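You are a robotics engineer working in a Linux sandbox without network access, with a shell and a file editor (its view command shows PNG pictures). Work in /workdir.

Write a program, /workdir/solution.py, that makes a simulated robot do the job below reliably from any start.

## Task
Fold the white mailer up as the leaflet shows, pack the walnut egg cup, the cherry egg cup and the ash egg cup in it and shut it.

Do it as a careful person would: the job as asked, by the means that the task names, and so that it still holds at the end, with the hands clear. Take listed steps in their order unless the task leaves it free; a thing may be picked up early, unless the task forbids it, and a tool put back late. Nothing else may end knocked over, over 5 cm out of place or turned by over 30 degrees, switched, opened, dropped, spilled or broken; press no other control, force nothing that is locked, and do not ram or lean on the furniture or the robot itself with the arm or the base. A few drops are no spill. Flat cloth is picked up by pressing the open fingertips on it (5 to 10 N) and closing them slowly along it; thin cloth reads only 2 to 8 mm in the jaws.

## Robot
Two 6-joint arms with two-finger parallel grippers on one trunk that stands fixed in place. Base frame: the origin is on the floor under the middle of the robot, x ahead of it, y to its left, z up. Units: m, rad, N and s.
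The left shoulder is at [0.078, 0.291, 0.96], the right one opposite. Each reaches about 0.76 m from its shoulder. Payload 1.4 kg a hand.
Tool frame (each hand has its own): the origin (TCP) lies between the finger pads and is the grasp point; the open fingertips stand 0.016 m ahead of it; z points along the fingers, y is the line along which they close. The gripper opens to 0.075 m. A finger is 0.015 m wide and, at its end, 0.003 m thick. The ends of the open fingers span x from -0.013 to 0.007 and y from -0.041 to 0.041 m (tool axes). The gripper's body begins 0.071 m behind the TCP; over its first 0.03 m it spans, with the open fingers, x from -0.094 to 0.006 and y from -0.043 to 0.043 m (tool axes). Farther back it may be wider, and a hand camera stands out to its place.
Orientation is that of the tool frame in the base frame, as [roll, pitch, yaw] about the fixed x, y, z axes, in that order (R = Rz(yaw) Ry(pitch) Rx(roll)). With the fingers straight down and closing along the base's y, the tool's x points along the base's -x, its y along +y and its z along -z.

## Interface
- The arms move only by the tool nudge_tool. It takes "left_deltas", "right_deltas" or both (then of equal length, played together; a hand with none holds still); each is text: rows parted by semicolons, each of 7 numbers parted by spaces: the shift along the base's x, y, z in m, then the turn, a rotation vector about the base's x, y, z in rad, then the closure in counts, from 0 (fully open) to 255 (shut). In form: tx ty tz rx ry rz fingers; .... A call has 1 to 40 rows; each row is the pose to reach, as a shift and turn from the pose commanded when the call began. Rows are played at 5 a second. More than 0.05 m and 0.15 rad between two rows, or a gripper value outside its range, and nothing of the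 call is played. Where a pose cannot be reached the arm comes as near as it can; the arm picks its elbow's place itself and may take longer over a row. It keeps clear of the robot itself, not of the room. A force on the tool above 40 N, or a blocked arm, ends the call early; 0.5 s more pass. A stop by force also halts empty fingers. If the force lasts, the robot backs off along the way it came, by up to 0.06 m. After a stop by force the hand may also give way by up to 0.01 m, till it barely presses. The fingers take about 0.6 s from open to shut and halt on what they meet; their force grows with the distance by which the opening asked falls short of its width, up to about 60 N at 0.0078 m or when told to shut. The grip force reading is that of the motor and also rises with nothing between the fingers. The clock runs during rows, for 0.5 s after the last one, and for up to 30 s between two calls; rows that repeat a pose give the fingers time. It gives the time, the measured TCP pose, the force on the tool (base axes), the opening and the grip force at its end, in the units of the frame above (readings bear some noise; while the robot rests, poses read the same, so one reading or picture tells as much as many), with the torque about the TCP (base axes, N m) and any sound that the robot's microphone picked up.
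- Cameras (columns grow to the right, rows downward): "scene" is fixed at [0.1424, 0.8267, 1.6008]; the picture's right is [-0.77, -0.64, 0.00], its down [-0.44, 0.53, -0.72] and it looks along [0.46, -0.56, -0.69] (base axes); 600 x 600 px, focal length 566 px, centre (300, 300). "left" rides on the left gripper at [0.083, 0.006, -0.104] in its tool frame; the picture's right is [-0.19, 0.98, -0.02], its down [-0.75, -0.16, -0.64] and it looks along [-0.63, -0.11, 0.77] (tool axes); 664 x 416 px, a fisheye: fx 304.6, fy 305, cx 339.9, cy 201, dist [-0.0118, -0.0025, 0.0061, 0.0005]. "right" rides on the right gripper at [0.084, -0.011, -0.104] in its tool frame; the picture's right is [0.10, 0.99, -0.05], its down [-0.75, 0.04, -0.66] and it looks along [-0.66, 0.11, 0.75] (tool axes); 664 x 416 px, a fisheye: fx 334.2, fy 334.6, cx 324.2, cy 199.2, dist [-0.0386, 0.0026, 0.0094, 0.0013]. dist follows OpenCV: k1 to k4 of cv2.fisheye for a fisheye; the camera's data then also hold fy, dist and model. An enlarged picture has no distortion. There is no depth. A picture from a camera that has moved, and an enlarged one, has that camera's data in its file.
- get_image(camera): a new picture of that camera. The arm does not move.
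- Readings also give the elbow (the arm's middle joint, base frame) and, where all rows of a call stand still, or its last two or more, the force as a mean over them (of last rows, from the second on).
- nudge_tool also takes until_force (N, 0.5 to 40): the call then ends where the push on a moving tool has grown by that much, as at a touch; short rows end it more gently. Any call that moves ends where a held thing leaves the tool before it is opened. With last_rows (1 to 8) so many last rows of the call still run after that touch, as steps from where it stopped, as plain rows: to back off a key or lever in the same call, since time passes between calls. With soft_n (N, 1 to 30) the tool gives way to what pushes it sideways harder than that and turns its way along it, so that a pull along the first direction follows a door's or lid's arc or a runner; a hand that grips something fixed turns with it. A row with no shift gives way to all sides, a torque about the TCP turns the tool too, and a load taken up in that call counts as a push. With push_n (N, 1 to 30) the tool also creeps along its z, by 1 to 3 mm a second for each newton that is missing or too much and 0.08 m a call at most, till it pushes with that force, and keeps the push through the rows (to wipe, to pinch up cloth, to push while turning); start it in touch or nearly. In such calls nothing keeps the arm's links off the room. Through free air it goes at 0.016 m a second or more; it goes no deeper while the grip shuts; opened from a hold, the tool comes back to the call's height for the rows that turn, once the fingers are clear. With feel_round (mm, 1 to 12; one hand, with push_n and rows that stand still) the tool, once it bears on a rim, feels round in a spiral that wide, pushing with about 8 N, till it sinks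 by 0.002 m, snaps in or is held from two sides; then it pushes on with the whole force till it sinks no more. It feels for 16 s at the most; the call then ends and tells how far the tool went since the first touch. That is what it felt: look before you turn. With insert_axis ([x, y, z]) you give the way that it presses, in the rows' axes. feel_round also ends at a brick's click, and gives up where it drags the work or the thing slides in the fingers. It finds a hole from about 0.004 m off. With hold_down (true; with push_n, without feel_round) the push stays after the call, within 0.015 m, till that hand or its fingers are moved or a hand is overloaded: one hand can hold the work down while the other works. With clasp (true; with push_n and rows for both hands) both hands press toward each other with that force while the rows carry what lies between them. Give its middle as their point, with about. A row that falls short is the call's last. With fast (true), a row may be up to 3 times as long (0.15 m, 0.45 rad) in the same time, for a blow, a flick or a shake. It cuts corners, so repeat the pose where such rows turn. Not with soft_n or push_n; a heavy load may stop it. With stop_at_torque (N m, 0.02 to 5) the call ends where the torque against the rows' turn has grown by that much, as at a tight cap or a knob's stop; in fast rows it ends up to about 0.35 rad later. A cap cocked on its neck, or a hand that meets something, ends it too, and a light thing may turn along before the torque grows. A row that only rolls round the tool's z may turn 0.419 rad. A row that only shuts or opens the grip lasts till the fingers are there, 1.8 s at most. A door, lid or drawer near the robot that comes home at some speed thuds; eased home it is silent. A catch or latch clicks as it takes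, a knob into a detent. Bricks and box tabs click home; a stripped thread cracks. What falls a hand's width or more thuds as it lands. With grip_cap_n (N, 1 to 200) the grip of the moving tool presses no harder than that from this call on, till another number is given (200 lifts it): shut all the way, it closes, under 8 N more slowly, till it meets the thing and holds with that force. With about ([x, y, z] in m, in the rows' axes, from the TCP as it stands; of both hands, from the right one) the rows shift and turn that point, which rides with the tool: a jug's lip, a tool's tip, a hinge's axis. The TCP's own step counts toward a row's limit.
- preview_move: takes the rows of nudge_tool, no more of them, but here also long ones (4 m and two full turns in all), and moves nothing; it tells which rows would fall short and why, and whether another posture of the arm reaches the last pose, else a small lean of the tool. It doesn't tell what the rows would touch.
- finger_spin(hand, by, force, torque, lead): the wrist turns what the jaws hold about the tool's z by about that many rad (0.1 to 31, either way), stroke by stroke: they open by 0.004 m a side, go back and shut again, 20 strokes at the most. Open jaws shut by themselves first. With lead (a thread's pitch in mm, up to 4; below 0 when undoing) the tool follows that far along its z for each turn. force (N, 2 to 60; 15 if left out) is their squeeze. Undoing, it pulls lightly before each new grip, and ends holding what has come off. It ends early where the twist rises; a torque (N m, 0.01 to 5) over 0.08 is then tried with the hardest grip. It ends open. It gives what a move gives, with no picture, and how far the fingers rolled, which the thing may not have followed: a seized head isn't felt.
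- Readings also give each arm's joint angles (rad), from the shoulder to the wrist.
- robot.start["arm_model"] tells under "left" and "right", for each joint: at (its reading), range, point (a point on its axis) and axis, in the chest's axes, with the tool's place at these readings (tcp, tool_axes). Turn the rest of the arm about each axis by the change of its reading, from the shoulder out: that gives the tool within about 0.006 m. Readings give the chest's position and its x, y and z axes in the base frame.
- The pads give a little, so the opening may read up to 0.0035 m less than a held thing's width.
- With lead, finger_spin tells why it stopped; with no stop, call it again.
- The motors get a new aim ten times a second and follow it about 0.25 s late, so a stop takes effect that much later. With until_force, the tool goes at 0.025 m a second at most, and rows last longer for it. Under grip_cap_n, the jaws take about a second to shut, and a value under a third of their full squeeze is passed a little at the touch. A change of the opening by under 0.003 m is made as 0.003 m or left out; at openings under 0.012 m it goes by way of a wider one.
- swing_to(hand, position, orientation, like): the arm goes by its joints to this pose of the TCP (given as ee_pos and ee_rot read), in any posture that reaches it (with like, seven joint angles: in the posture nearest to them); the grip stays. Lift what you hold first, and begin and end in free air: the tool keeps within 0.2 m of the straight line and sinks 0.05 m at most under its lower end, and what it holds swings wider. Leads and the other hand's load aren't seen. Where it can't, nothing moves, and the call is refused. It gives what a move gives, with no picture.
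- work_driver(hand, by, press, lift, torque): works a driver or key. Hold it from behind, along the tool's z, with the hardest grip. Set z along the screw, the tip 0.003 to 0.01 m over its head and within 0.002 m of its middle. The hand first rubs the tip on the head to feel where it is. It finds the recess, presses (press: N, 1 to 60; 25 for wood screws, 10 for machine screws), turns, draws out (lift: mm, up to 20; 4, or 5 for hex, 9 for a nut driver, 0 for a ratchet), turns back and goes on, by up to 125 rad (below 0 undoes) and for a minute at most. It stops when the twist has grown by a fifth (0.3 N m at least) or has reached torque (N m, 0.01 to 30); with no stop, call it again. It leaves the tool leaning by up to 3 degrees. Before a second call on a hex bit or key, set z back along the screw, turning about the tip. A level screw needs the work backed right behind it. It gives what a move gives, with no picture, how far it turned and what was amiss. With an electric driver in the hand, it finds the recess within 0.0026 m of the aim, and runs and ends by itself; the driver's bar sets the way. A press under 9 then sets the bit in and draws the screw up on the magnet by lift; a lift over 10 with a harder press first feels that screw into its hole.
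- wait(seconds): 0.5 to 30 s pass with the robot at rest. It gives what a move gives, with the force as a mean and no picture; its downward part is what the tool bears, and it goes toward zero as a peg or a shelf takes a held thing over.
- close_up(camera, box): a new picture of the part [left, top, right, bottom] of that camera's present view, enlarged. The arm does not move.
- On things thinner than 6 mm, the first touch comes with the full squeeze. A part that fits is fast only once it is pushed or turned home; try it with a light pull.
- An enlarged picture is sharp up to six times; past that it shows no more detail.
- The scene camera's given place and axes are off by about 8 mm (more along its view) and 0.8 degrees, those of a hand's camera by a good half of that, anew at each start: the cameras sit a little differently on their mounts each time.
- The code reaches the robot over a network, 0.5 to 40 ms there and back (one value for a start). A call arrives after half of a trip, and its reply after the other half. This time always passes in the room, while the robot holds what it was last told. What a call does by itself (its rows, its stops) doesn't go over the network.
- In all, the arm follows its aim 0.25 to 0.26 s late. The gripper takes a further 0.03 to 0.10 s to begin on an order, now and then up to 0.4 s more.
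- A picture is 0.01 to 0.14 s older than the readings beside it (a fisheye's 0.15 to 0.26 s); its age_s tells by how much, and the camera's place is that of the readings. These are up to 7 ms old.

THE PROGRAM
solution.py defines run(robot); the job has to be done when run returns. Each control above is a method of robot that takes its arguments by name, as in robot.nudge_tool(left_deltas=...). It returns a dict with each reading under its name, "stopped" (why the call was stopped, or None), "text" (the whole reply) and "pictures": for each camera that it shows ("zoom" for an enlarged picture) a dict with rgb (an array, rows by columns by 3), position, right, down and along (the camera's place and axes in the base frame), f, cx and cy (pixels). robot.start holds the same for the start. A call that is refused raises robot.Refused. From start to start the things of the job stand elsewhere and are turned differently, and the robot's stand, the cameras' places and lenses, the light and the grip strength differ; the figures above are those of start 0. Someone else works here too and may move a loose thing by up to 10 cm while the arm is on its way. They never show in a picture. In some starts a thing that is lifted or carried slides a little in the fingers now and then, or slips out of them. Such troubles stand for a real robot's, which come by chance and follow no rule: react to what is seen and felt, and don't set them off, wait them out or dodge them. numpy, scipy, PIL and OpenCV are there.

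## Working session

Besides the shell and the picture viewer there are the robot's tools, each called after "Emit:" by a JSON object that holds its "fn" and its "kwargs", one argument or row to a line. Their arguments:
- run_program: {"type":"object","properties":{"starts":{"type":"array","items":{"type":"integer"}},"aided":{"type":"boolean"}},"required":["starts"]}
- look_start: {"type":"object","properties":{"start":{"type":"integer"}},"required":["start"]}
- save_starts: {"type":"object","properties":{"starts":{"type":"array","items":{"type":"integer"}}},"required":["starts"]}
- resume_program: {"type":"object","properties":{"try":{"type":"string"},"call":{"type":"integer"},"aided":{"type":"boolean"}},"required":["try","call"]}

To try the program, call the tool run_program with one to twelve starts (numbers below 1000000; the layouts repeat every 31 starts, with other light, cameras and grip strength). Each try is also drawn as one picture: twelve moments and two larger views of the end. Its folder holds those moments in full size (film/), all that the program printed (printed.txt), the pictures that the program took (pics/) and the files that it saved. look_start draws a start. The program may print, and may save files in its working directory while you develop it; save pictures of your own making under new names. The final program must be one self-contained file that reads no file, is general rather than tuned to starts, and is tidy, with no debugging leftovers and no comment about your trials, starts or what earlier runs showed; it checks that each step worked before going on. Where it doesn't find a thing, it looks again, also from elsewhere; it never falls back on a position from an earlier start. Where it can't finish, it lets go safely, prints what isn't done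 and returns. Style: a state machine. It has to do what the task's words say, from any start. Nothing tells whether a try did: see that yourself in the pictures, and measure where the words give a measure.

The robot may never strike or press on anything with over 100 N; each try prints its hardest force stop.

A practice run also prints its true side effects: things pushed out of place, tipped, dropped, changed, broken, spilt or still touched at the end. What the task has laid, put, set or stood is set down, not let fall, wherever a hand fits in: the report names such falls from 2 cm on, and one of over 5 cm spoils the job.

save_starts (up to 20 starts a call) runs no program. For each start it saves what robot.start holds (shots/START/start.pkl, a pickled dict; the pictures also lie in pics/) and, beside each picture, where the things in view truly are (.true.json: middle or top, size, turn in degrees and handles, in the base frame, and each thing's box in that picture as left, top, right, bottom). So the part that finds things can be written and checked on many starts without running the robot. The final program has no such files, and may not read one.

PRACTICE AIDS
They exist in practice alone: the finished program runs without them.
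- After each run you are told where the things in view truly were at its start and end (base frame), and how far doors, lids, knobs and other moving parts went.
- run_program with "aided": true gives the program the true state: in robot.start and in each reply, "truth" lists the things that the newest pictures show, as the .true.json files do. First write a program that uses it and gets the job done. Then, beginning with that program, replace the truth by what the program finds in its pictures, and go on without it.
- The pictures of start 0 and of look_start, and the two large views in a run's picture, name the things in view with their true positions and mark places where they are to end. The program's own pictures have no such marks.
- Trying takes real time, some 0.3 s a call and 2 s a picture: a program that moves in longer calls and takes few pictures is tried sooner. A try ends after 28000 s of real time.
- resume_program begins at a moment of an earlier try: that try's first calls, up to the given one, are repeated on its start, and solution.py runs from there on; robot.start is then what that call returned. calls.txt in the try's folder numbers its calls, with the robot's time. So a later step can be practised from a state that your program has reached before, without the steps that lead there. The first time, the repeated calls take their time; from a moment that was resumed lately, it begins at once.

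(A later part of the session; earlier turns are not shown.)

```bash
cd /workdir && cat src/65_moves.py src/68_tasks.py
```

```text
class Moves(Hands):
    """The motions that fold the mailer, each as a list of keys."""

    def pressing(self, side, spot, toward, lean, camera):
        """The shut fingertips press on a spot of the flat card."""
        r = attitude(side, toward, lean, camera)
        corner = TIP + X * 6 * np.clip(-8 * r[2, 0], -1, 1)
        tool = self.mailer.frame @ tip_at([SIGN[side] * spot[0], spot[1], CARD], r, corner)
        ways = [Way(shifted(tool, Z * 70), pace=25), Way(shifted(tool, Z * 10), pace=15), Way(tool, pace=5),
                Way(tool, force=-18 * Z)]
        return [Key(way, self.mailer, ()) for way in ways]

    def dragging(self, side, frames, spot, lean):
        """The shut fingertips press on the flat card and slide it through the frames; they creep ahead on it."""
        points = np.array([apply(frame, [*spot, CARD]) for frame in frames])
        home = (self.arms[side].chain.points[0] - points[0]) * [1, 1, 0]
        r = leaning(home if lean > 35 else -SIGN[side] * Y, lean, home)
        tool = tip_at(points[0], r, TIP + X * 6 * np.clip(-8 * r[2, 0], -1, 1))
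        ways = [Way(shifted(tool, Z * 60), pace=25), Way(shifted(tool, Z * 8), pace=15), Way(tool, pace=4), Way(tool, 0, -6.5 * Z)]
        for step in np.diff(points, axis=0):
            ways.append(Way(shifted(ways[-1].pose, 1.15 * step), 0, 3.6 * step / max(np.linalg.norm(step), 4) - 6.5 * Z))
        return [Key(way, self.mailer, ()) for way in ways]

    def pinching(self, side, name, states, spot, heading, flip):
        """The jaws pass round a panel, shut and lead it through the states; the grip is given as for the right side."""
        s = SIGN[side]
        along = turn(Z, 90 + s * (heading - 90)) @ X
        middle = 2 * CARD if name.endswith("outer") else CARD / 2
        grip = tip_at([s * spot[0], spot[1], middle], axes(along, s * flip * np.cross(Z, along)))
        tools = [state.placement(name) @ grip for state in states]
        tools[0] = about(apply(tools[0], TIP), rotvec(np.cross(tools[0][:3, 1], tools[1][:3, 1]))) @ tools[0]
        ways = [Way(tools[0] @ pose(-45 * Z), 36, pace=15), Way(tools[0], 36), Way(tools[0], 14)] + [Way(t) for t in tools]
        touching = moving(name) + [PANELS[name].parent] + [other for other in NAMES if other.endswith("ear")]
        return [Key(way, state, touching) for way, state in zip(ways, states[:1] * 3 + states)]

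    def clamping(self, side, name, angles, spot, heading, flip, down):
        """The jaws pinch an upright panel, set some creases by it and bear down."""
        keys = self.pinching(side, name, [self.mailer, self.mailer.folded(angles)], spot, heading, flip)
        return keys + [keys[-1]._replace(way=keys[-1].way._replace(force=-down * Z))]

    def forking(self, x, toward, tilt, lean, goal):
        """One open finger reaches under the overhanging front wall and folds it up."""
        r = turn(X, lean) @ leaning(toward * X, tilt, toward * X)
        corner = TIP + [6 * np.sign(tilt), -OPEN / 2 * np.sign(r[1, 1]), 0]
        frame, panel, down = self.mailer.frame, PANELS["front"], turn(X, lean) @ -Z

        def key(angle, push=0.0, lift=1.2, off=(0, 0, 0), pace=5):
            out, depth = turn(panel.axis, angle) @ panel.out, np.interp(angle, [0, 45], [OPEN * down[1], 9])
            point = panel.at + x * X + WALL * out + depth * (down if angle < 90 - lean else -out) + off
            force = lift * np.cross(panel.axis, out) - push * out
            return Key(Way(frame @ tip_at(point, r, corner), OPEN, frame[:3, :3] @ force, pace),
                       self.mailer.folded({"front": angle}), moving("front"))

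        return [key(0, 0, 0, [0, -10, 40], 15), key(0, 0, -2.5, [0, -10, 0]), key(0, 5, -2.5), key(15, 4.5), key(30, 3.5),
                key(45, 2.5), key(65, 1), key(90), key(goal), key(70, 0, 0, [0, -3, 3]), key(70, 0, 0, [0, -6, 50], 12)]

    def sweeping(self, crease, spot, angles, first, last):
        """The shut fingers push a panel round its crease, while the hand turns from one attitude to another."""
        keys = []
        for share, angle in zip(np.linspace(0, 1, len(angles)), angles):
            state = self.mailer.folded({crease: angle})
            r = self.mailer.frame[:3, :3] @ rotvec(share * logrot(last @ first.T)) @ first
            keys.append(Key(Way(backed(state, crease, spot, r), pace=6), state, [crease]))
        return [Key(Way(keys[0].way.pose @ pose(-65 * Z), pace=15), self.mailer, ())] + keys

    def swinging(self, side, spot, heading, first, middle, last):
        """The jaws pinch a wing of the rolled blank and swing the back wall over by it."""
        name = side + " wing"
        states = [self.mailer.rolled(side, 12).folded({name: first})] * 2
        for back, lid in ((20, 0), (55, -12), (85, -22), (110, -32), (130, -42), (150, -52), (82, -15)):
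            wing = np.interp(back, [20, 60, 105], [max(12, first), middle, last])
            states.append(self.mailer.folded({"back": back, "lid": lid, name: wing}))
        keys = self.pinching(side, name, states, spot, heading, 1)
        for k, key in enumerate(keys[6:-1], 6):
            force = key.mailer.placement("back")[:3, 2] * key.mailer.angles["back"] / 50
            keys[k] = key._replace(way=key.way._replace(force=force))
        return [withdrawn(keys[0], 25)._replace(mailer=self.mailer)] + keys + [withdrawn(keys[-1], 48)]

    def wiping(self, side, tilt):
        """The fingers scoop up a side flap; one keeps the outer wall upright while the other rolls the inner wall in."""
        s, keys = SIGN[side], []
        names = [f"{side} {part}" for part in ("outer", "top", "inner", "front ear", "back ear")]
        for x, z, lean, gap, inward, down, outer, inner in (
                (235, 80, 55, 0, 0, 0, 0, 0), (222, 30, 55, 0, 0, 0, 0, 0), (183, 32, 55, 0, 0, 0, 20, 0),
                (174, 42, 55, 0, 0, 0, 28, 0), (158, 60, 45, 10, 0, 0, 45, 0), (128, 90, 30, 48, 0, 0, 68, 4),
                (88, 96, 30, 48, 0.5, 0, 85, 10), (60, 83, 30, 52, 1, 1, 90, 25), (48, 57, 30, 54, 0, 1.5, 90, 45),
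                (59, 29, 15, 38, 0, 1.5, 90, 67), (68, 18, 0, 28, 0, 2, 90, 80), (70, 6, 0, 26, 0, 2, 90, 82)):
            r = turn(Y, s * lean) @ attitude(side, 90, tilt, 90)
            tool = self.mailer.frame @ tip_at([s * x, -5, z], r, TIP + [6, -gap / 2 * np.sign(r[0, 1]) * s, 0])
            way = Way(tool, gap, self.mailer.frame[:3, :3] @ [-s * inward, 0, -down], 5)
            keys.append(Key(way, self.mailer.folded(dict(zip(names, (outer, inner, inner)))), names))
        return keys

    def straddling(self, side, tilt):
        """The jaws come down over a doubled wall."""
        key = self.wiping(side, tilt)[-1]
        return [withdrawn(key, 85), key]

    def seating(self, side, lean, tilt):
        """The flank of the shut fingers presses on the inner edge of a doubled wall's top."""
        r = turn(Y, SIGN[side] * lean) @ attitude(side, 90, tilt, 90)
        tool = self.mailer.frame @ tip_at([SIGN[side] * 85.5, 0, 56.5], r, np.array([-4, -5 * np.sign(r[2, 1]), -1]))
        ways = [Way(shifted(tool, 45 * Z)), Way(shifted(tool, 6 * Z))] + [Way(tool, force=-force * Z, pace=3) for force in (4, 9)]
        return [Key(way, self.mailer, [name for name in NAMES if name.startswith(side)]) for way in ways]

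    def twisting(self, side, name, path, spot, heading):
        """The jaws pinch a flap of the lid and lead it along a path of lid and flap angles."""
        states = [self.mailer.folded({"lid": lid, name: max(flap, min(self.mailer.angles[name], 60))}) for lid, flap in path]
        keys = self.pinching(side, name, [self.mailer] + states, spot, heading, 1)
        return keys + [withdrawn(keys[-1], 48)]

    def squeezing(self, side, goal, heading, lean, flip):
        """The jaws squeeze a wing toward the lid."""
        name, s = side + " wing", SIGN[side]
        along, now = turn(Z, 90 + s * (heading - 90)) @ X, self.mailer.angles[name]
        r = self.mailer.placement("lid")[:3, :3] @ turn(Y, s * lean) @ axes(along, s * flip * np.cross(Z, along))
        steps = [(now - 20, 22), (now, 18), (max(now, 90), 14), (125, 8), (goal, 0), (120, 8), (90, 20)]
        keys = [caged(self.mailer.folded({name: angle}), name, (s * 116, 185), r, slack) for angle, slack in steps]
        return [withdrawn(keys[0], 30)] + keys + [withdrawn(keys[-1], 50)]

    def astride(self, side, tilt, name, table):
        """The jaws astride the tuck flap's crease, one fingertip on a spot of the lid or the flap. Each row has the lid's
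        and the flap's angle, the hand's lean, that spot, the gap, and the force toward the lid's hinge and downward."""
        keys = []
        for lid, tuck, lean, spot, gap, inward, down in table:
            state, r = self.mailer.folded({"lid": lid, "tuck": tuck}), turn(X, lean) @ attitude(side, 0, tilt, 0)
            finger = np.sign(r[1, 1]) * (1 if name == "lid" else -1)
            tool = backed(state, name, (0, spot), state.frame[:3, :3] @ r, finger) @ pose(-finger * gap / 2 * Y)
            keys.append(Key(Way(tool, gap, -inward * state.placement("lid")[:3, 1] - down * Z, 4), state, NAMES))
        return keys

    def catching(self, side, tilt, back):
        """A fingertip, leaning forward so that it bites, folds the tuck flap in; the other one swings behind the lid."""
        lid, tuck = self.mailer.angles["lid"], self.mailer.angles["tuck"]
        keys = self.astride(side, tilt, "tuck", [
            (lid, tuck - 15, lid + 39, 264, 47, 0, 0), (lid, tuck, lid + 39, 264, 47, 0, 0),
            (lid + 3, 80, lid + 39, 264, 47, 1.5, 0), (lid + 7, 100, lid + 39, 263, 47, 1.5, 0),
            (-20, 101, back, 261, 47, 1.3, 0), (-16, 108, back, 258, 40, 1.3, 0), (-8, 116, -30, 257, 36, 1.5, 0),
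            (5, 118, -25, 256, 36, 2, 0)])
        return [withdrawn(keys[0], 30)] + keys

    def shutting(self, side, tilt):
        """The jaws lead the caught flap in behind the front wall and open; the rear finger pushes the lid home."""
        return self.astride(side, tilt, "lid", [
            (22, 118, -8, 197, 36, 2, 0), (38, 118, 8, 197, 36, 2, 0), (50, 118, 20, 197, 36, 1, 0),
            (64, 118, 34, 197, 36, 0, 0), (77, 118, 47, 197, 36, 0, 0), (77, 110, 35, 197, 39, 0, 0.5),
            (77, 100, 22, 197, 43, 0, 1), (77, 100, 12, 197, 48, 0, 1), (79, 100, 12, 197, 61, 0, 1),
            (90, 90, 12, 197, 61, 0, 1), (90, 90, 12, 197, 61, 0, 6)])

    def gripping(self, foot, roll, lean, gap):
        """The open jaws come down round a cup."""
        toward = turn(Z, roll) @ X
        tool = tip_at(foot + CUP_GRIP * Z, leaning(toward, lean, toward), PAD)
        return [Key(Way(shifted(tool, up * Z), gap, pace=pace), self.mailer, ()) for up, pace in ((70, 15), (30, 10), (0, 6))]


class Tasks(Moves):
    """Each fold as a motion with its options, and the ways to hold the mailer meanwhile."""
    TRAY_HOLDS = [("front", {"front": 94}, (x, -95), heading, -1, 7) for x, heading in ((45, 135), (35, 145), (45, 125))]

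    def presses(self, *spots):
        return [(spot, toward, lean, camera) for lean in (25, 38, 12) for spot in spots for toward in (30, 0, 65)
                for camera in (90, 45, 135)]

    def carry_task(self, side, frames):
        def motion(heading):
            lifted = [shifted(frame, 4 * Z) for frame in [self.mailer.frame, *frames]]
            states = [Mailer(frame, self.mailer.angles) for frame in [self.mailer.frame, *lifted, frames[-1]]]
            keys = self.pinching(side, "front", states, (45, -82), heading, -1)
            return keys + [withdrawn(keys[-1], 48)]

        return Task(side, motion, [(110,), (125,), (140,), (90,)])

    def fork_task(self, side):
        s = SIGN[side]
        options = [(s * 50, s * toward, tilt * toward, lean, 118) for lean in (14, 11, 9) for toward in (1, -1) for tilt in (15, 30)]
        return Task(side, self.forking, options, self.pressing, self.presses((50, -15), (70, 10)))

    def front_task(self, side):
        def motion(lean, back):
            r, angles = attitude(side, 0, lean, 0), np.linspace(max(self.mailer.angles["front"] - 15, 35), 165, 9)
            return self.sweeping("front", (SIGN[side] * 60, -100), angles, turn(X, back) @ r, turn(X, 12) @ r)

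        options = [(lean, back) for back in (12, 4, -4) for lean in (25, 35, 15)]
        return Task(side, motion, options, self.pressing, self.presses((50, 25), (70, 35)))

    def back_tasks(self, side):
        """While the wing is taken, the front wall is held; while the wall is swung, the flat card."""
        options = [(spot, heading, *wing) for wing in ((15, 0, -15), (15, 5, -8))
                   for spot, heading in (((95, 190), 195), ((95, 190), 180), ((90, 165), 195))]
        pinches = [("front", {}, (45, -80), heading, -1, 0) for heading in (110, 125, 140)]
        task = Task(side, functools.partial(self.swinging, side), options, self.clamping, pinches, 12, slice(7))
        return [task, task._replace(brace=self.pressing, holds=self.presses((130, -20)), roll=0, during=slice(6, None))]

    def ear_task(self, side, wall):
        name = f"{side} {wall} ear"

        def motion(first, last):
            return self.sweeping(name, (SIGN[side] * 130, 76 if wall == "back" else -72),
                                 np.linspace(self.mailer.angles[name] - 20 - min(self.doubt[name], 10), 155, 7), attitude(side, *first), attitude(side, *last))

        options = {"front": [((toward, 30, camera), (20, 32, 80)) for camera in (10, 30) for toward in (40, 20, 0)],
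                   "back": [((25, 52, 118), (75, 40, 95)), ((25, 52, 118), (55, 36, 95)), ((15, 42, 100), (40, 33, 95))]}
        holds = [("front", {"front": 76}, (45, -92), heading, -1, 4) for heading in (110, 125, 135)]
        return Task(side, motion, options[wall], self.clamping, holds)

    def upright_task(self, side, goal):
        options = [("front", {"front": goal}, (45, -92), heading, -1, 5) for heading in (110, 125, 135)]
        return Task(side, functools.partial(self.clamping, side), options)

    def wall_task(self, side, first):
        other = OTHER[side]
        holds = [(other + " outer", {}, (112, 0), heading, 1, 8) for heading in (160, 145, 175)]
        if first:
            ear = other + " back ear"
            holds = [(ear, {"back": 90, ear: 90}, (122, 93), heading, 1, 8) for heading in (235, 225, 245)]
        return Task(side, functools.partial(self.wiping, side), [(20,), (10,), (30,)], self.clamping, holds, 11)

    def straddle_task(self, side):
        return Task(side, functools.partial(self.straddling, side), [(20,), (10,), (30,)])

    def seat_task(self, side):
        return Task(side, functools.partial(self.seating, side), [(lean, tilt) for lean in (52, 45) for tilt in (15, 25, 5)])

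    def wing_task(self, side):
        path = [(8, 0), (8, 30), (8, 60), (8, 90), (8, 115), (4, 62)]
        return Task(side, functools.partial(self.twisting, side, side + " wing", path, (106, 188)), [(225,), (210,), (240,)],
                    self.clamping, self.TRAY_HOLDS)

    def squeeze_task(self, side, goal):
        options = [(heading, lean, flip) for lean in (10, 0, -10) for heading in (210, 225) for flip in (1, -1)]
        return Task(side, functools.partial(self.squeezing, side, goal), options, self.clamping, self.TRAY_HOLDS)

    def tuck_task(self, side):
        path = [(0, 20), (-25, 60), (-45, 95), (-60, 115), (-33, 62)]
        return Task(side, functools.partial(self.twisting, side, "tuck", path, (25, 252)), [(225,), (240,), (255,)],
                    self.clamping, self.TRAY_HOLDS)

    def lid_task(self, side):
        def motion(lean):
            r = attitude(side, 0, lean, 90)
            keys = self.sweeping("lid", (0, 205), np.linspace(self.mailer.angles["lid"] - 5, 90, 3), r, r)
            return [key._replace(touching=NAMES) for key in keys + [keys[-1]._replace(way=keys[-1].way._replace(force=-7 * Z))]]

        return Task(side, motion, [(15,), (30,)])

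    def shut_task(self, side):
        def motion(tilt, back):
            return self.catching(side, tilt, back) + self.shutting(side, tilt)

        return Task(side, motion, [(45, -36), (45, -30), (52, -30)], self.clamping, self.TRAY_HOLDS, 0, slice(9))
```

```bash
cd /workdir && cat src/40_view.py dev/dbg.py dev/lib.py
```

```text
# ---------------------------------------------------------------- pictures

LOCKED = 0.1


class View:
    """A picture with its camera (axes: right, down, along) and the balls that may hide things from it."""

    def __init__(self, picture):
        self.rgb = np.asarray(picture["rgb"], np.float32)
        self.soft = cv2.GaussianBlur(self.rgb, (0, 0), 0.6)
        self.pale = self.soft @ np.float32([0, 0.3, 0.7])
        turned = Rotation.from_matrix(np.column_stack([picture[k] for k in ("right", "down", "along")])).as_matrix()
        self.given = pose(np.array(picture["position"]) * 1000, turned)
        self.camera = self.given
        self.focal = np.array([picture["f"], picture.get("fy") or picture["f"]])
        self.centre = np.array([picture["cx"], picture["cy"]]) - 0.5
        self.lens = picture["dist"] if picture.get("model") == "fisheye" else None
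        self.balls = np.zeros((0, 4))

    def put(self, camera, balls):
        self.camera = camera
        balls = np.vstack([balls, SHOULDERS])
        self.balls = balls[np.linalg.norm(balls[:, :3] - camera[:3, 3], axis=1) > 60] + [0, 0, 0, 5]

    def bend(self, angle):
        return angle * (1 + sum(k * angle ** (2 * i + 2) for i, k in enumerate(self.lens)))

    def project(self, points):
        d = apply(invert(self.camera), points)
        if self.lens is None:
            return self.centre + self.focal * d[..., :2] / np.maximum(d[..., 2:], 1)
        off = np.maximum(np.linalg.norm(d[..., :2], axis=-1, keepdims=True), 1e-9)
        return self.centre + self.focal * d[..., :2] / off * self.bend(np.minimum(np.arctan2(off, d[..., 2:]), 1.4))

    def rays(self, pixels):
        d = (np.asarray(pixels, float) - self.centre) / self.focal
        off = np.maximum(np.linalg.norm(d, axis=-1, keepdims=True), 1e-9)
        angle = np.arctan(off)
        if self.lens is not None:
            angle = off
            for _ in range(6):
                angle = angle + 0.8 * (off - self.bend(np.minimum(angle, 1.4)))
        return np.concatenate([d / off * np.sin(angle), np.cos(angle)], -1) @ self.camera[:3, :3].T

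    def sample(self, picture, pixels):
        if not pixels.size:
            return np.zeros(pixels.shape[:-1] + picture.shape[2:])
        flat = pixels.reshape(-1, pixels.shape[-2], 2).astype(np.float32)
        values = cv2.remap(picture, flat[..., 0], flat[..., 1], cv2.INTER_LINEAR, borderMode=cv2.BORDER_REPLICATE)
        return values.reshape(pixels.shape[:-1] + picture.shape[2:])

    def shows(self, points):
        """Which points lie in the picture and not behind the robot."""
        pixels = self.project(points)
        inside = ((pixels > 3) & (pixels < np.array(self.rgb.shape[1::-1]) - 4)).all(-1)
        if self.lens is not None:
            inside &= np.linalg.norm(pixels - self.centre, axis=-1) < 0.47 * self.rgb.shape[1]
        sight, balls = points - self.camera[:3, 3], self.balls[:, :3] - self.camera[:3, 3]
        if self.camera[2, 3] > PLATFORM[1]:
            share = np.maximum(PLATFORM[1] - points[..., 2], 0) / np.maximum(-sight[..., 2], 1)
            inside &= (points[..., 0] - share * sight[..., 0] > PLATFORM[0]) | (points[..., 1] - share * sight[..., 1] > 550)
        along = unit(sight) @ balls.T
        hidden = ((balls ** 2).sum(1) - along ** 2 < self.balls[:, 3] ** 2) & (along > 0)
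        return inside & ~(hidden & (along < np.linalg.norm(sight, axis=-1)[..., None] + 5)).any(-1)


def find_fingertip(view, point):
    """The pixel of a dark fingertip's end, near where point should show against something pale; or None."""
    x, y = np.round(view.project(point)).astype(int) - 36
    patch = cv2.resize(view.pale[y:y + 80, x:x + 72], None, fx=4, fy=4, interpolation=cv2.INTER_CUBIC)
    dark, pale = np.percentile(patch, [2, 70])
    parts, count = ndimage.label(ndimage.binary_opening(patch < (dark + pale) / 2, iterations=3))
    sizes = [(parts == k).sum() * (parts[-4] == k).any() for k in range(1, count + 1)]
    if pale < 1.6 * dark or not any(sizes):
        return None
    rows, columns = np.nonzero(parts == 1 + np.argmax(sizes))
    end = np.array([columns[rows < rows.min() + 4].mean() + 0.5, rows.min()])
    return end / 4 - 0.5 + (x, y) if rows.min() > 8 else None


class Outline:
    """The mailer's edges that a view should show as a step in colour or shade."""

    def __init__(self, view, mailer, chosen=None):
        placed, eye = mailer.placements(), view.camera[:3, 3]
        index = np.flatnonzero(np.ones(len(EDGE_PANEL)) if chosen is None else chosen[EDGE_PANEL])
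        panel = EDGE_PANEL[index]
        turns = placed[panel, :3, :3]
        point = place(placed, panel, EDGE_POINT[index])
        out, normal = np.einsum("nij,nj->ni", turns, EDGE_OUT[index]), turns[:, :, 2]
        along = np.cross(normal, out)
        sight, far = unit(point - eye), np.linalg.norm(point - eye, axis=1)
        facing = -(sight * normal).sum(1)
        aside = unit(np.cross(sight, along))
        aside *= np.sign((aside * out).sum(1))[:, None]
        within = cast(placed, eye, unit(point - 1.2 * aside - eye)).min(0)
        beyond = cast(placed, eye, unit(point + 2 * aside - eye))
        face, next_face = normal * np.sign(facing)[:, None], placed[beyond.argmin(0), :3, 2]
        next_face *= -np.sign((sight * next_face).sum(1))[:, None]
        free, shaded = np.isinf(beyond.min(0)), (face * next_face).sum(1) < 0.8
        overlap = EDGE_CUT[index] & (shaded | ((sight * out).sum(1) < -0.25)) & (beyond.min(0) > far - 3)
        ridge = ~EDGE_CUT[index] & shaded & ((next_face * out).sum(1) > 0)
        keep = (np.abs(facing) > 0.12) & (np.abs(within - far) < 2 + 1.3 / np.maximum(np.abs(facing), 0.12))
        keep &= free | overlap | ridge
        keep[keep] = view.shows(point[keep])
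        self.index, self.panel, self.free, self.aside = index[keep], panel[keep], free[keep], aside[keep]
        self.facing = np.abs(facing[keep])
        rim = np.where(EDGE_CUT[index, None], face, np.where(free[:, None], aside, face + out))
        self.point = (point + rim * CARD / 2)[keep]
        self.pixel = view.project(self.point)
        self.slope = np.stack([view.project(self.point + 0.1 * a) - self.pixel for a in np.eye(3)], -1) * 10
        run = unit(np.einsum("nij,nj->ni", self.slope, along[keep]))
        across = run[:, ::-1] * (1, -1)
        self.across = across * np.sign((across * np.einsum("nij,nj->ni", self.slope, aside[keep])).sum(1))[:, None]
        self.view = view

    def drops(self, reach):
        """How steeply the picture changes across each edge, from -reach to reach pixels off it."""
        offsets = np.arange(-reach - 4, reach + 2)
        line = self.view.sample(self.view.soft, self.pixel[:, None] + offsets[:, None] * self.across[:, None])
        drop = (line[:, 3:-2] - line[:, 5:]) / (ndimage.maximum_filter1d(line, 9, axis=1)[:, 4:-1] + 25)
        darker, browner = drop @ [0, 0.3, 0.7], drop @ [-1, 0, 1]
        return np.maximum(darker, -0.6 * darker) + self.free[:, None] * np.clip(1.5 * browner, -0.05, 1)

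    def measure(self, reach):
        """For each edge, the distance to the likeliest step in the picture, and that step's clearness (0 to 1)."""
        drop = self.drops(reach + 1)
        offsets = np.arange(-reach, reach + 1)
        peak = (drop[:, 1:-1] >= drop[:, :-2]) & (drop[:, 1:-1] >= drop[:, 2:])
        best = np.argmax(np.minimum(drop[:, 1:-1], 0.25) * peak * np.exp(-(offsets / reach) ** 2), 1)
        a, b, c = (drop[np.arange(len(best)), best + k] for k in range(3))
        fine = np.clip((a - c) / np.minimum(2 * (a - 2 * b + c), -1e-6), -0.5, 0.5)
        return offsets[best] + fine, np.clip((b - 0.03) / 0.06, 0, 1) * peak[np.arange(len(best)), best]

    def found(self, slack=1.5):
        """How surely each edge is there (0 to 1)."""
        off, clear = self.measure(int(2 * slack))
        return clear * np.exp(-(off / slack) ** 2 / 2)

    def evidence(self, slack=1.5):
        return float((self.found(slack) - np.where(self.free, 0.45, 0.3)).sum())


class Fit:
    """Fits a camera's correction (a twist about pivot) and the crease angles to the edges in one view."""

    def __init__(self, view, mailer, pivot, spread, doubt):
        self.view, self.mailer, self.pivot, self.spread = view, mailer, pivot, spread
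        self.first_camera = view.camera
        self.first_angles = np.array(list(mailer.angles.values()))
        self.doubt = doubt
        self.step = np.zeros(6)
        self.cover = np.diag(np.r_[np.zeros(6), np.radians(list(doubt.values())) ** 2])
        self.cover[:6, :6] = spread
        self.prior = np.linalg.inv(self.cover)

    def set_step(self, step):
        self.step = step
        self.view.camera = twist(self.pivot, step) @ self.first_camera

    def jacobian(self, edges):
        """How far the correction and each crease move the edges across the picture."""
        pull = np.einsum("ni,nij->nj", edges.across, edges.slope)
        columns = [-pull, -np.cross(edges.point - self.pivot, pull)]
        for name, placed in zip(NAMES[1:], self.mailer.placements()[1:]):
            arm = np.cross(edges.point - apply(placed, PANELS[name].at), pull)
            columns.append(arm @ placed[:3, :3] @ PANELS[name].axis * CARRIED[name][edges.panel])
        return np.column_stack(columns)

    def refine(self, reaches, chosen=None):
        for reach in reaches:
            edges = Outline(self.view, self.mailer, chosen)
            off, clear = edges.measure(reach)
            jacobian = self.jacobian(edges)
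            state = np.r_[self.step, np.radians(list(self.mailer.angles.values()) - self.first_angles)]
            change = np.zeros(len(state))
            for k in range(5):
                scale = max(0.9, reach / (1.5 + k))
                weight = clear / (1 + ((off - jacobian @ change) / scale) ** 2) ** 2 / (2 * scale ** 2)
                self.cover = np.linalg.inv(jacobian.T @ (jacobian * weight[:, None]) + self.prior)
                change = self.cover @ (jacobian.T @ (weight * off) - self.prior @ state)
            state += change
            self.set_step(state[:6])
            self.mailer = self.mailer.folded(dict(zip(NAMES[1:], self.first_angles + np.degrees(state[6:]))))

    def guesses(self, chosen):
        """Camera corrections, drawn from the prior, under which the card's outline encloses something pale."""
        edges = Outline(self.view, self.mailer, chosen)
        pick = np.flatnonzero(edges.free)[::max(1, edges.free.sum() // 70)]
        if len(pick) < 10:
            return []
        probes = np.vstack([edges.point[pick] + s * edges.aside[pick] for s in (-9, 9)]) - self.pivot
        smooth = cv2.GaussianBlur(np.log(self.view.rgb + 40) @ np.float32([-1, 0, 1.5]), (0, 0), 3)
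        random, root = np.random.default_rng(0), np.linalg.cholesky(self.spread)

        def best(draws, count):
            steps = draws @ root.T
            points = (probes - steps[:, None, :3]) @ Rotation.from_rotvec(steps[:, 3:]).as_matrix() + self.pivot
            pale = self.view.sample(smooth, self.view.project(points))
            score = np.clip(pale[:, :len(pick)] - pale[:, len(pick):], -0.3, 0.3).mean(1)
            return draws[np.argsort(0.002 * (draws ** 2).sum(1) - score)[:count]]

        draws = best(random.normal(size=(3000, 6)), 40)
        for width, count in ((0.4, 30), (0.2, 20), (0.1, 4)):
            draws = best(np.repeat(draws, 30, 0) + width * random.normal(size=(30 * len(draws), 6)), count)
        return list(draws @ root.T)

    def find_camera(self, chosen):
        mailer, results = self.mailer, []

        def attempt(step):
            self.mailer = mailer
            self.set_step(step)
            self.refine((18, 12, 7, 4, 3), chosen)
            edges = Outline(self.view, self.mailer, chosen)
            results.append((edges.evidence() - self.step @ self.prior[:6, :6] @ self.step / 2, self.step, self.mailer))
            return edges.evidence() > max(35, 0.4 * len(edges.index))

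        if not attempt(np.zeros(6)):
            self.mailer = mailer
            self.set_step(np.zeros(6))
            any(attempt(step) for step in self.guesses(chosen))
        _, step, self.mailer = max(results, key=lambda result: result[0])
        self.set_step(step)

    def scan(self, name, chosen, width):
        """The likeliest angle of one crease within width of the expected one, and how much better it fits."""
        middle, doubt = self.first_angles[NAMES.index(name) - 1], self.doubt[name]

        def score(angle):
            found = Outline(self.view, self.mailer.folded({name: angle}), chosen).found(2)
            return (found - 0.25).sum() - 2.5 * np.log1p(((angle - middle) / doubt) ** 2 / 2)

        angles = np.arange(max(middle - width, -70 if name.endswith(("lid", "ear")) else -10), min(middle + width, 140),
                           1.0 if name in ("back", "lid") else 2.0)
        best, angle = max((score(a), a) for a in [middle, *angles])
        return angle, best - score(self.mailer.angles[name])

    def repair(self):
        """Looks farther for panels whose edges are missing."""
        before = self.judge(), self.mailer, self.step, self.cover
        for number, name in enumerate(NAMES[1:], 6):
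            chosen = CARRIED[name] & ~(CARRIED["lid"] & (name == "back"))
            edges = Outline(self.view, self.mailer, chosen)
            missing = (edges.found() < 0.5).sum()
            if missing > 4 + 0.15 * len(edges.index) and not name.endswith("top") and self.doubt[name] > LOCKED:
                angle, gain = self.scan(name, chosen, 32)
                if gain > 3:
                    surprise = np.radians(angle - self.first_angles[number - 6])
                    self.prior[number, number] = 1 / (1 / self.prior[number, number] + surprise ** 2)
                    self.mailer = self.mailer.folded({name: angle})
        self.refine((5, 3, 3))
        if self.judge() < before[0]:
            _, self.mailer, step, self.cover = before
            self.set_step(step)

    def retract(self):
        """An open or surprising angle stands only if the cut edges beyond its crease are found."""
        for number, name in enumerate(NAMES[1:], 6):
            first, doubt = self.first_angles[number - 6], self.doubt[name]
            if doubt > 6 or abs(self.mailer.angles[name] - first) > 9:
                edges = Outline(self.view, self.mailer, CARRIED[name])
                found = edges.found()[EDGE_CUT[edges.index]]
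                if found.sum() < 3 + 0.4 * len(found):
                    self.mailer = self.mailer.folded({name: first})
                    self.cover[number, number] = np.radians(doubt) ** 2

    def judge(self):
        edges = Outline(self.view, self.mailer)
        self.found, self.evidence = edges.found(), edges.evidence()
        return self.evidence

    def solve(self):
        open_creases = [name for name in NAMES[1:] if self.doubt[name] > 6]

        def settled():
            return ~np.any([np.zeros(len(NAMES), bool)] + [CARRIED[name] for name in open_creases], 0)
< truncated lines 279-295 >
...", "tuck": "tuck flap"}
for _s in SIDES: LONG.update({_s + " front ear": _s + " front ear", _s + " back ear": _s + " back ear", _s + " outer": _s + " outer wall", _s + " top": _s + " wall top", _s + " inner": _s + " inner wall", _s + " wing": _s + " lid wing"})
def short(n): return n if " " not in n else "".join(w[0] for w in n.split())
class Spy:
    def __init__(self, robot):
        self.r, self.start, self.Refused, self.n, self.last, self.truth, self.age = robot, robot.start, robot.Refused, 0, robot.start, {}, {}
        self.moved = 0
    def note(self, r):
        for t in r.get("truth") or []:
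            n = t["name"].replace("white mailer ", ""); self.truth[n] = t; self.age[n] = self.n
    def __getattr__(self, name):
        def call(**kw):
            r = getattr(self.r, name)(**kw); self.n += 1; self.last = r; self.note(r); self.moved = self.moved if name in ("get_image", "close_up") else self.n
            odd = [l[-170:] for l in r["text"].split("\n") if any(w in l for w in ("reach", "sound", "heard", "click", "thud", "stopped", "blocked"))]
            if odd: say("   !!", self.n, *odd)
            return r
        return call
def tell(g, tag="", side=None):
    r = g.robot; m = r.truth.get("white mailer"); f = g.mailer.frame; s = ""
    if side:
        a = g.arms[side]; s = f"{side[0]} tip={apply(invert(f) @ a.tool(), TIP)} aim={apply(invert(f) @ a.aimed(), TIP)} F={(f[:3,:3].T @ a.force).round(0)} o={a.opening:.0f} "
    if m: s += f"box={(np.array(m['centre']) * 1000).round().astype(int)},{m['yaw']:.0f},{m['tilt']} "
    if not side: s += f"est={f[:3,3]},{g.mailer.yaw():.1f} "
    for n in NAMES[1:]:
        t = r.truth.get(LONG[n]); fresh = t is not None and r.age[LONG[n]] >= r.moved; e = g.mailer.angles[n]
        key = (round(t['now']) if fresh else None, None if side else round(e))
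        old = g.__dict__.setdefault("told", {}).get(n, (0, 0))
        if any(k is not None and abs(k - o) > 1 for k, o in zip(key, old)) or (fresh and not side and abs(t['now'] - e) > 3):
            s += f" {short(n)}=" + (f"{t['now']:.0f}" if fresh else "?") + ("" if side else f"/{e:.0f}" + (f"~{g.doubt[n]:.0f}" if g.doubt[n] > 2 else ""))
            g.told[n] = tuple(o if k is None else k for k, o in zip(key, old))
    say(f"[{r.n}] {tag} {s}")
def overlay(view, mailer, name):
    im = cv2.resize(view.rgb[:, :, ::-1].astype(np.uint8), None, fx=1, fy=1)
    o = Outline(view, mailer)
    for p, w in zip(o.pixel, o.found()):
        cv2.circle(im, tuple(np.round(p * 8).astype(int)), 6, (0, 200, 0) if w > .4 else (0, 0, 255), -1, cv2.LINE_AA, 3)
    cv2.imwrite(name + ".jpg", im, [cv2.IMWRITE_JPEG_QUALITY, 92])
_fit = Rig.fit
def _spy_fit(self, camera, view, *a):
    name = f"v{self.robot.n:03d}{camera[0]}"
    pickle.dump(dict(camera=camera, view={k: (v.astype(np.uint8) if k == "rgb" else v) for k, v in view.__dict__.items() if k not in ("pale", "soft")}, state=freeze(self), truth=self.robot.truth, age={k: self.robot.n - v for k, v in self.robot.age.items()}), open(name + ".pkl", "wb"))
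    if CHEAT: cheat(self)
    t0 = time.time(); fit = _fit(self, camera, view, *a)
    overlay(view, self.mailer, name)
    tell(self, f"look {camera[0]} " + (f"{fit.found.mean():.2f}x{len(fit.found)}" if fit else "FAILED") + f" {time.time()-t0:.1f}s")
    return fit
Rig.fit = _spy_fit
def freeze(g):
    d = {k: v for k, v in g.__dict__.items() if k not in ("robot", "arms", "belief", "mailer", "heard", "bench", "album")}
    d["bench"] = g.bench and {k: v for k, v in g.bench.__dict__.items() if k != "free"}
    d["first_pictures"] = {c: {**p, "rgb": np.shape(p["rgb"])} for c, p in g.first_pictures.items()}
    return dict(rest=d, mean=g.belief.mean, cover=g.belief.cover, angles=g.mailer.angles,
                arms={s: {k: v for k, v in a.__dict__.items() if k not in ("chain", "nominal")} for s, a in g.arms.items()},
                chains={s: a.nominal.__dict__ for s, a in g.arms.items()})
def thaw(cls, robot, d):
    g = cls.__new__(cls); g.cups = []; g.packed = []; g.rivals = []; g.__dict__.update(d["rest"]); g.robot, g.heard, g.belief, g.arms = robot, "", Belief(), {}
    g.belief.mean, g.belief.cover = d["mean"].copy(), d["cover"].copy(); g.mailer = Mailer(g.belief.frame(), d["angles"])
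    for s in SIDES:
        a = g.arms[s] = Arm.__new__(Arm); a.lost = a.laden = False; a.__dict__.update(d["arms"][s]); a.nominal = Chain.__new__(Chain); a.nominal.__dict__.update(d["chains"][s])
    b = g.bench = Bench.__new__(Bench); g.album = []
    b.__dict__.update(d["rest"].get("bench") or dict(height=746., point=np.array([275., 0, 746]), inward=unit([1, -.08, 0]), taken=(CELLS[..., 0] > 590) & (np.abs(CELLS[..., 1] - 70) > 165)))
    b.free = ndimage.distance_transform_edt(~b.taken) * CELL
    g.recalibrate()
    g.first_pictures = {c: {**p, "rgb": np.zeros(p["rgb"], np.uint8)} for c, p in g.first_pictures.items()}
    return g
def mark(g, tag):
    pickle.dump(freeze(g), open(f"state_{g.robot.n}.pkl", "wb")); say(f"=== MARK {tag} call {g.robot.n}")
def zoom(g, radius=190, height=50):
    v = View(g.first_pictures["scene"]); v.camera = moved(v.given, g.belief["scene"]); p = g.mailer.frame[:3, 3] + Z * height
    c = v.project(p); h = v.focal[0] * radius / np.linalg.norm(p - v.camera[:3, 3]); c = np.clip(c, h, 600 - h)
    pic = g.robot.close_up(camera="scene", box=[int(c[0] - h), int(c[1] - h), int(c[0] + h), int(c[1] + h)])["pictures"]["zoom"]
    cv2.imwrite(f"z{g.robot.n:03d}.jpg", np.asarray(pic["rgb"])[:, :, ::-1])
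    return pic

_plans = Hands.plans
def _spy_plans(self, side, motion, options, others=None, count=1):
    t0 = time.time(); r = _plans(self, side, motion, options, others, count)
    if VERBOSE: say("     plan", side[0], [(round(p.margin), tuple(o for o in p.option if not isinstance(o, np.ndarray))) for p in r[:2]], f"{time.time()-t0:.1f}s")
    return r
Hands.plans = _spy_plans
VERBOSE = True
CHEAT = False
def stepwise(g, side, keys, tag="", first=0):
    for i, k in enumerate(keys):
        if i < first: continue
        g.move(side, *([kk.way for kk in keys[:i + 1]] if i == first else [k.way])); tell(g, f"{tag}{i}", side)
def run(robot):
    spy = Spy(robot)
    if RESUME:
        import base64, zlib
        g = thaw(Job, spy, pickle.loads(zlib.decompress(base64.b64decode(RESUME[1])))); spy.n = RESUME[0]
    else:
        g = Job(spy)
    spy.note(robot.start)
    try:
        experiment(g)
    except Exception:
        say('\n'.join(l[:170] for l in traceback.format_exc().split('\n') if '^^' not in l and '~~' not in l)[-900:])
    try: mark(g, "end")
    except Exception as e: say("no mark", e)
def cheat(g):
    r = g.robot
    g.expect({n: r.truth[LONG[n]]["now"] for n in NAMES[1:] if LONG[n] in r.truth and r.age[LONG[n]] >= r.moved}, 1.0)
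def peek(g, side, radius=200):
    g.belief.loosen(3, 2); pic = zoom(g, radius); v = g.view(side); cheat(g); g.fit(side, v); cheat(g)
def ang(g, *names):
    """true angles of some creases, by zooming on them until they are listed"""
    out = []
    for n in names:
        r = g.robot
        if r.age.get(LONG[n], -9) < r.moved:
            v = View(g.first_pictures["scene"]); v.camera = moved(v.given, g.belief["scene"])
            c = v.project(apply(g.mailer.placement(n), [*PANELS[n].outline.mean(0), 0]))
            r.close_up(camera="scene", box=[int(c[0] - 14), int(c[1] - 14), int(c[0] + 14), int(c[1] + 14)])
        for cam in SIDES:
            if r.age.get(LONG[n], -9) < r.moved: r.get_image(camera=cam)
        out.append(f"{short(n)}={r.truth[LONG[n]]['now']:.0f}" if r.age.get(LONG[n], -9) >= r.moved else short(n) + "=?")
    return " ".join(out)
def why(g, side, keys, others=None):
    arm = g.arms[side]; out = []
    for way, m, t in keys:
        q = arm.nominal.guess(way.pose); lim = arm.nominal.limits
        sl = np.minimum(q - lim[:, 0], lim[:, 1] - q); sl[2] = min(sl[2], q[2] - .6); p = g.posture(side, way.pose)
        if p is None: out.append(f"j{sl.argmin()}:{np.degrees(sl.min()):.0f}!"); continue
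        b = arm.chain.balls(p, way.gap); body = b[b[:, 3] > 9]
        v = dict(table=(body[:, 2] - body[:, 3]).min() - g.mailer.frame[2, 3], plat=g.elbow_room(b), things=g.bench.gap(b), cups=ball_gap(b, g.cup_balls()), card=m.gap(b, t), arm=ball_gap(b, others) if others is not None else 99)
        n = min(v, key=v.get); out.append(f"{n} {v[n]:.0f}")
    return ", ".join(out)
def snap(g, side, name): cv2.imwrite(name + ".jpg", np.asarray(g.robot.get_image(camera=side)["pictures"][side]["rgb"])[:, :, ::-1])
def closeup(g, side, point, radius, name):
    v = g.view(side); p = apply(g.mailer.frame, point); c = v.project(p); h = v.focal[0] * radius / np.linalg.norm(p - v.camera[:3, 3])
    pic = g.robot.close_up(camera=side, box=[int(c[0] - 1.6 * h), int(c[1] - h), int(c[0] + 1.6 * h), int(c[1] + h)])["pictures"]["zoom"]
    cv2.imwrite(name + ".jpg", np.asarray(pic["rgb"])[:, :, ::-1], [cv2.IMWRITE_JPEG_QUALITY, 95])

def print(*a): say("PRINT", *a)
VERBOSE = False
T0 = time.time()
STOP = None
class Stop(Exception): pass
def _wrap(name):
    f = getattr(Job, name)
    def step(self):
        if self.__dict__.get("state") != name:
            self.state = name
            if self.mailer: mark(self, f"{name} t={self.robot.last.get('t', 0):.0f} real={time.time() - T0:.0f}")
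        elif not self.caution: pickle.dump(freeze(self), open(f"state_{self.robot.n}.pkl", "wb")); say("--", name, self.robot.n)
        if name == STOP: raise Stop()
        return f(self)
    setattr(Job, name, step)
for _n in Job.STEPS: _wrap(_n)
def fr(f): return None if f is None else f"({f[0,3]:.0f},{f[1,3]:.0f},{Mailer(f).yaw():.0f})"
def _spy(cls, name, show):
    f = getattr(cls, name)
    def call(self, *a, **k):
        t0 = time.time(); r = f(self, *a, **k); s = show(self, r, *a)
        if s: say(f"  {name} {s} {time.time() - t0:.0f}s")
        return r
    setattr(cls, name, call)
_spy(Porter, "best_place", lambda g, r, frames, tasks: r[1] is not g.mailer.frame and f"{r[0]:.0f} {fr(r[1])}")
_spy(Porter, "drag_plans", lambda g, r, frames, sides: r and f"{len(frames)} {fr(frames[0])}->{fr(frames[-1])} {[p.option for p in r.values()]}")
_spy(Porter, "carry", lambda g, r, frames: f"{r} {fr(g.mailer.frame)}")
def true_cups(g): return " ".join(f"{(np.array(t['centre']) * 1000).round().astype(int)}" + (f"tilt{t['tilt']}" if t['tilt'] > 3 else "") for n, t in g.robot.truth.items() if n.endswith("cup") and "centre" in t)
_spy(Porter, "search_cups", lambda g, r: f"{[c[:2].round().astype(int).tolist() for c in g.cups]} true {true_cups(g)} edge {g.bench.point[0]:.0f},{g.bench.inward[1] * 57.3:.1f}")
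_spy(Porter, "move_cup", lambda g, r, *a: f"-> {[c[:2].round().astype(int).tolist() for c in g.cups[-1:] + g.packed]} true {true_cups(g)}")
_fc = find_cups
def find_cups(views, *a):
    r = _fc(views, *a); v = views[0]; im = v.rgb[:, :, ::-1].astype(np.uint8)
    for sc, f in r[:5]:
        c = tuple(np.round(v.project(f + CUP_HEIGHT * Z)).astype(int)); cv2.circle(im, c, 2, (0, 255, 0), -1); cv2.putText(im, f"{sc:.2f}", c, 0, .45, (0, 255, 255))
    cv2.imwrite(f"c{G.robot.n:03d}.jpg", im); say("   cups", G.robot.n, [round(float(x[0]), 2) for x in r[:4]])
    pickle.dump(dict(view={k: (x.astype(np.uint8) if k == "rgb" else x) for k, x in v.__dict__.items() if k not in ("pale", "soft")}, state=freeze(G), truth=G.robot.truth, box=a[1:]), open(f"c{G.robot.n:03d}.pkl", "wb"))
    return r
def experiment(g):
    global G; G = g
    if RESUME: g.tries[g.state] -= 1
    try: g.work(g.__dict__.get("state", "find_mailer"))
    except Stop: pass
def trace(*names, pics=()):
    _play = Rig.play
    def play(self, rows, **k):
        r = _play(self, rows, **k); play.n += 1
        for s in rows: tell(self, f"#{play.n} " + ang(self, *names), s)
        if play.n in pics: zoom(self, 230)
        return r
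    play.n = 0; Rig.play = play
def once(name):
    f = getattr(Job, name)
    def g(self, *a, **k): f(self, *a, **k); raise Stop()
    setattr(Job, name, g)
"""offline access to the modules in src/"""
import sys, json, pickle, glob, os, re
open('/tmp/all_src.py', 'w').write("".join(open(_f).read() for _f in sorted(glob.glob('/workdir/src/*.py'))))
exec(compile(open('/tmp/all_src.py').read(), '/tmp/all_src.py', 'exec'))
np.set_printoptions(precision=2, suppress=True, linewidth=200)
def picture(f):
    f = f.replace('.png', '')
    c = json.load(open(f + '.json'))
    c['rgb'] = cv2.imread(f + '.png')[:, :, ::-1].copy()
    return c
def reading(r, s): return pose(np.array(r[s + '_ee_pos']) * 1000, Rotation.from_euler('xyz', r[s + '_ee_rot']).as_matrix())
def draw(view, mailer, scale=1, reach=3):
    im = cv2.resize(view.rgb[:, :, ::-1].astype(np.uint8), None, fx=scale, fy=scale, interpolation=cv2.INTER_CUBIC)
    o = Outline(view, mailer)
    if len(o.index):
        d, w = o.measure(reach)
        for p, dd, ww in zip(o.pixel, d, w):
            cv2.circle(im, tuple(np.round(((p + .5) * scale - .5) * 8).astype(int)), 8, (0, 200, 0) if ww > .5 and abs(dd) < 1.5 else (0, 0, 255), -1, cv2.LINE_AA, 3)
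    return im
def grid(ims, cols, out='/workdir/tmp/m.png'):
    h = max(i.shape[0] for i in ims); w = max(i.shape[1] for i in ims)
    rows = -(-len(ims) // cols)
    m = np.zeros((rows * h, cols * w, 3), np.uint8)
    for k, i in enumerate(ims):
        m[k // cols * h:k // cols * h + i.shape[0], k % cols * w:k % cols * w + i.shape[1]] = i
    cv2.imwrite(out, m)
def load_state(f):
    src = open('/workdir/dev/dbg.py').read(); ns = globals()
    exec(src[src.index('def thaw('):src.index('def mark(')], ns)
    d = pickle.load(open(f, 'rb'))
    return ns['thaw'](Job, None, d.get('state', d))
LONG = {"front": "front wall", "back": "back wall", "lid": "lid", "tuck": "tuck flap"}
for _s in SIDES: LONG.update({_s + " front ear": _s + " front ear", _s + " back ear": _s + " back ear", _s + " outer": _s + " outer wall", _s + " top": _s + " wall top", _s + " inner": _s + " inner wall", _s + " wing": _s + " lid wing"})
def short(n): return n if " " not in n else "".join(w[0] for w in n.split())
def unpack(d):
    v = View.__new__(View); v.__dict__.update(d); v.rgb = v.rgb.astype(np.float32)
    v.soft = cv2.GaussianBlur(v.rgb, (0, 0), 0.6); v.pale = cv2.GaussianBlur(0.7 * v.rgb[..., 2] + 0.3 * v.rgb[..., 1], (0, 0), 0.6); return v
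def case(f):
    d = pickle.load(open(f, 'rb')); g = load_state(f)
    true = {n: d['truth'][LONG[n]]['now'] for n in NAMES[1:] if LONG[n] in d['truth'] and d['age'][LONG[n]] <= 1}
    return g, d['camera'], unpack(d['view']), true, d['truth'].get('white mailer')
def label(im, t): cv2.putText(im, t, (4, 14), 0, 0.5, (0, 255, 255), 1, cv2.LINE_AA); return im
_src = open('/workdir/dev/dbg.py').read(); exec(_src[_src.index('def why('):_src.index('def snap(')]); exec(_src[_src.index('def fr(f)'):_src.index('def _spy(cls')])
def last_state(d): return load_state(max(glob.glob(d + '/state_*.pkl'), key=os.path.getmtime))
```

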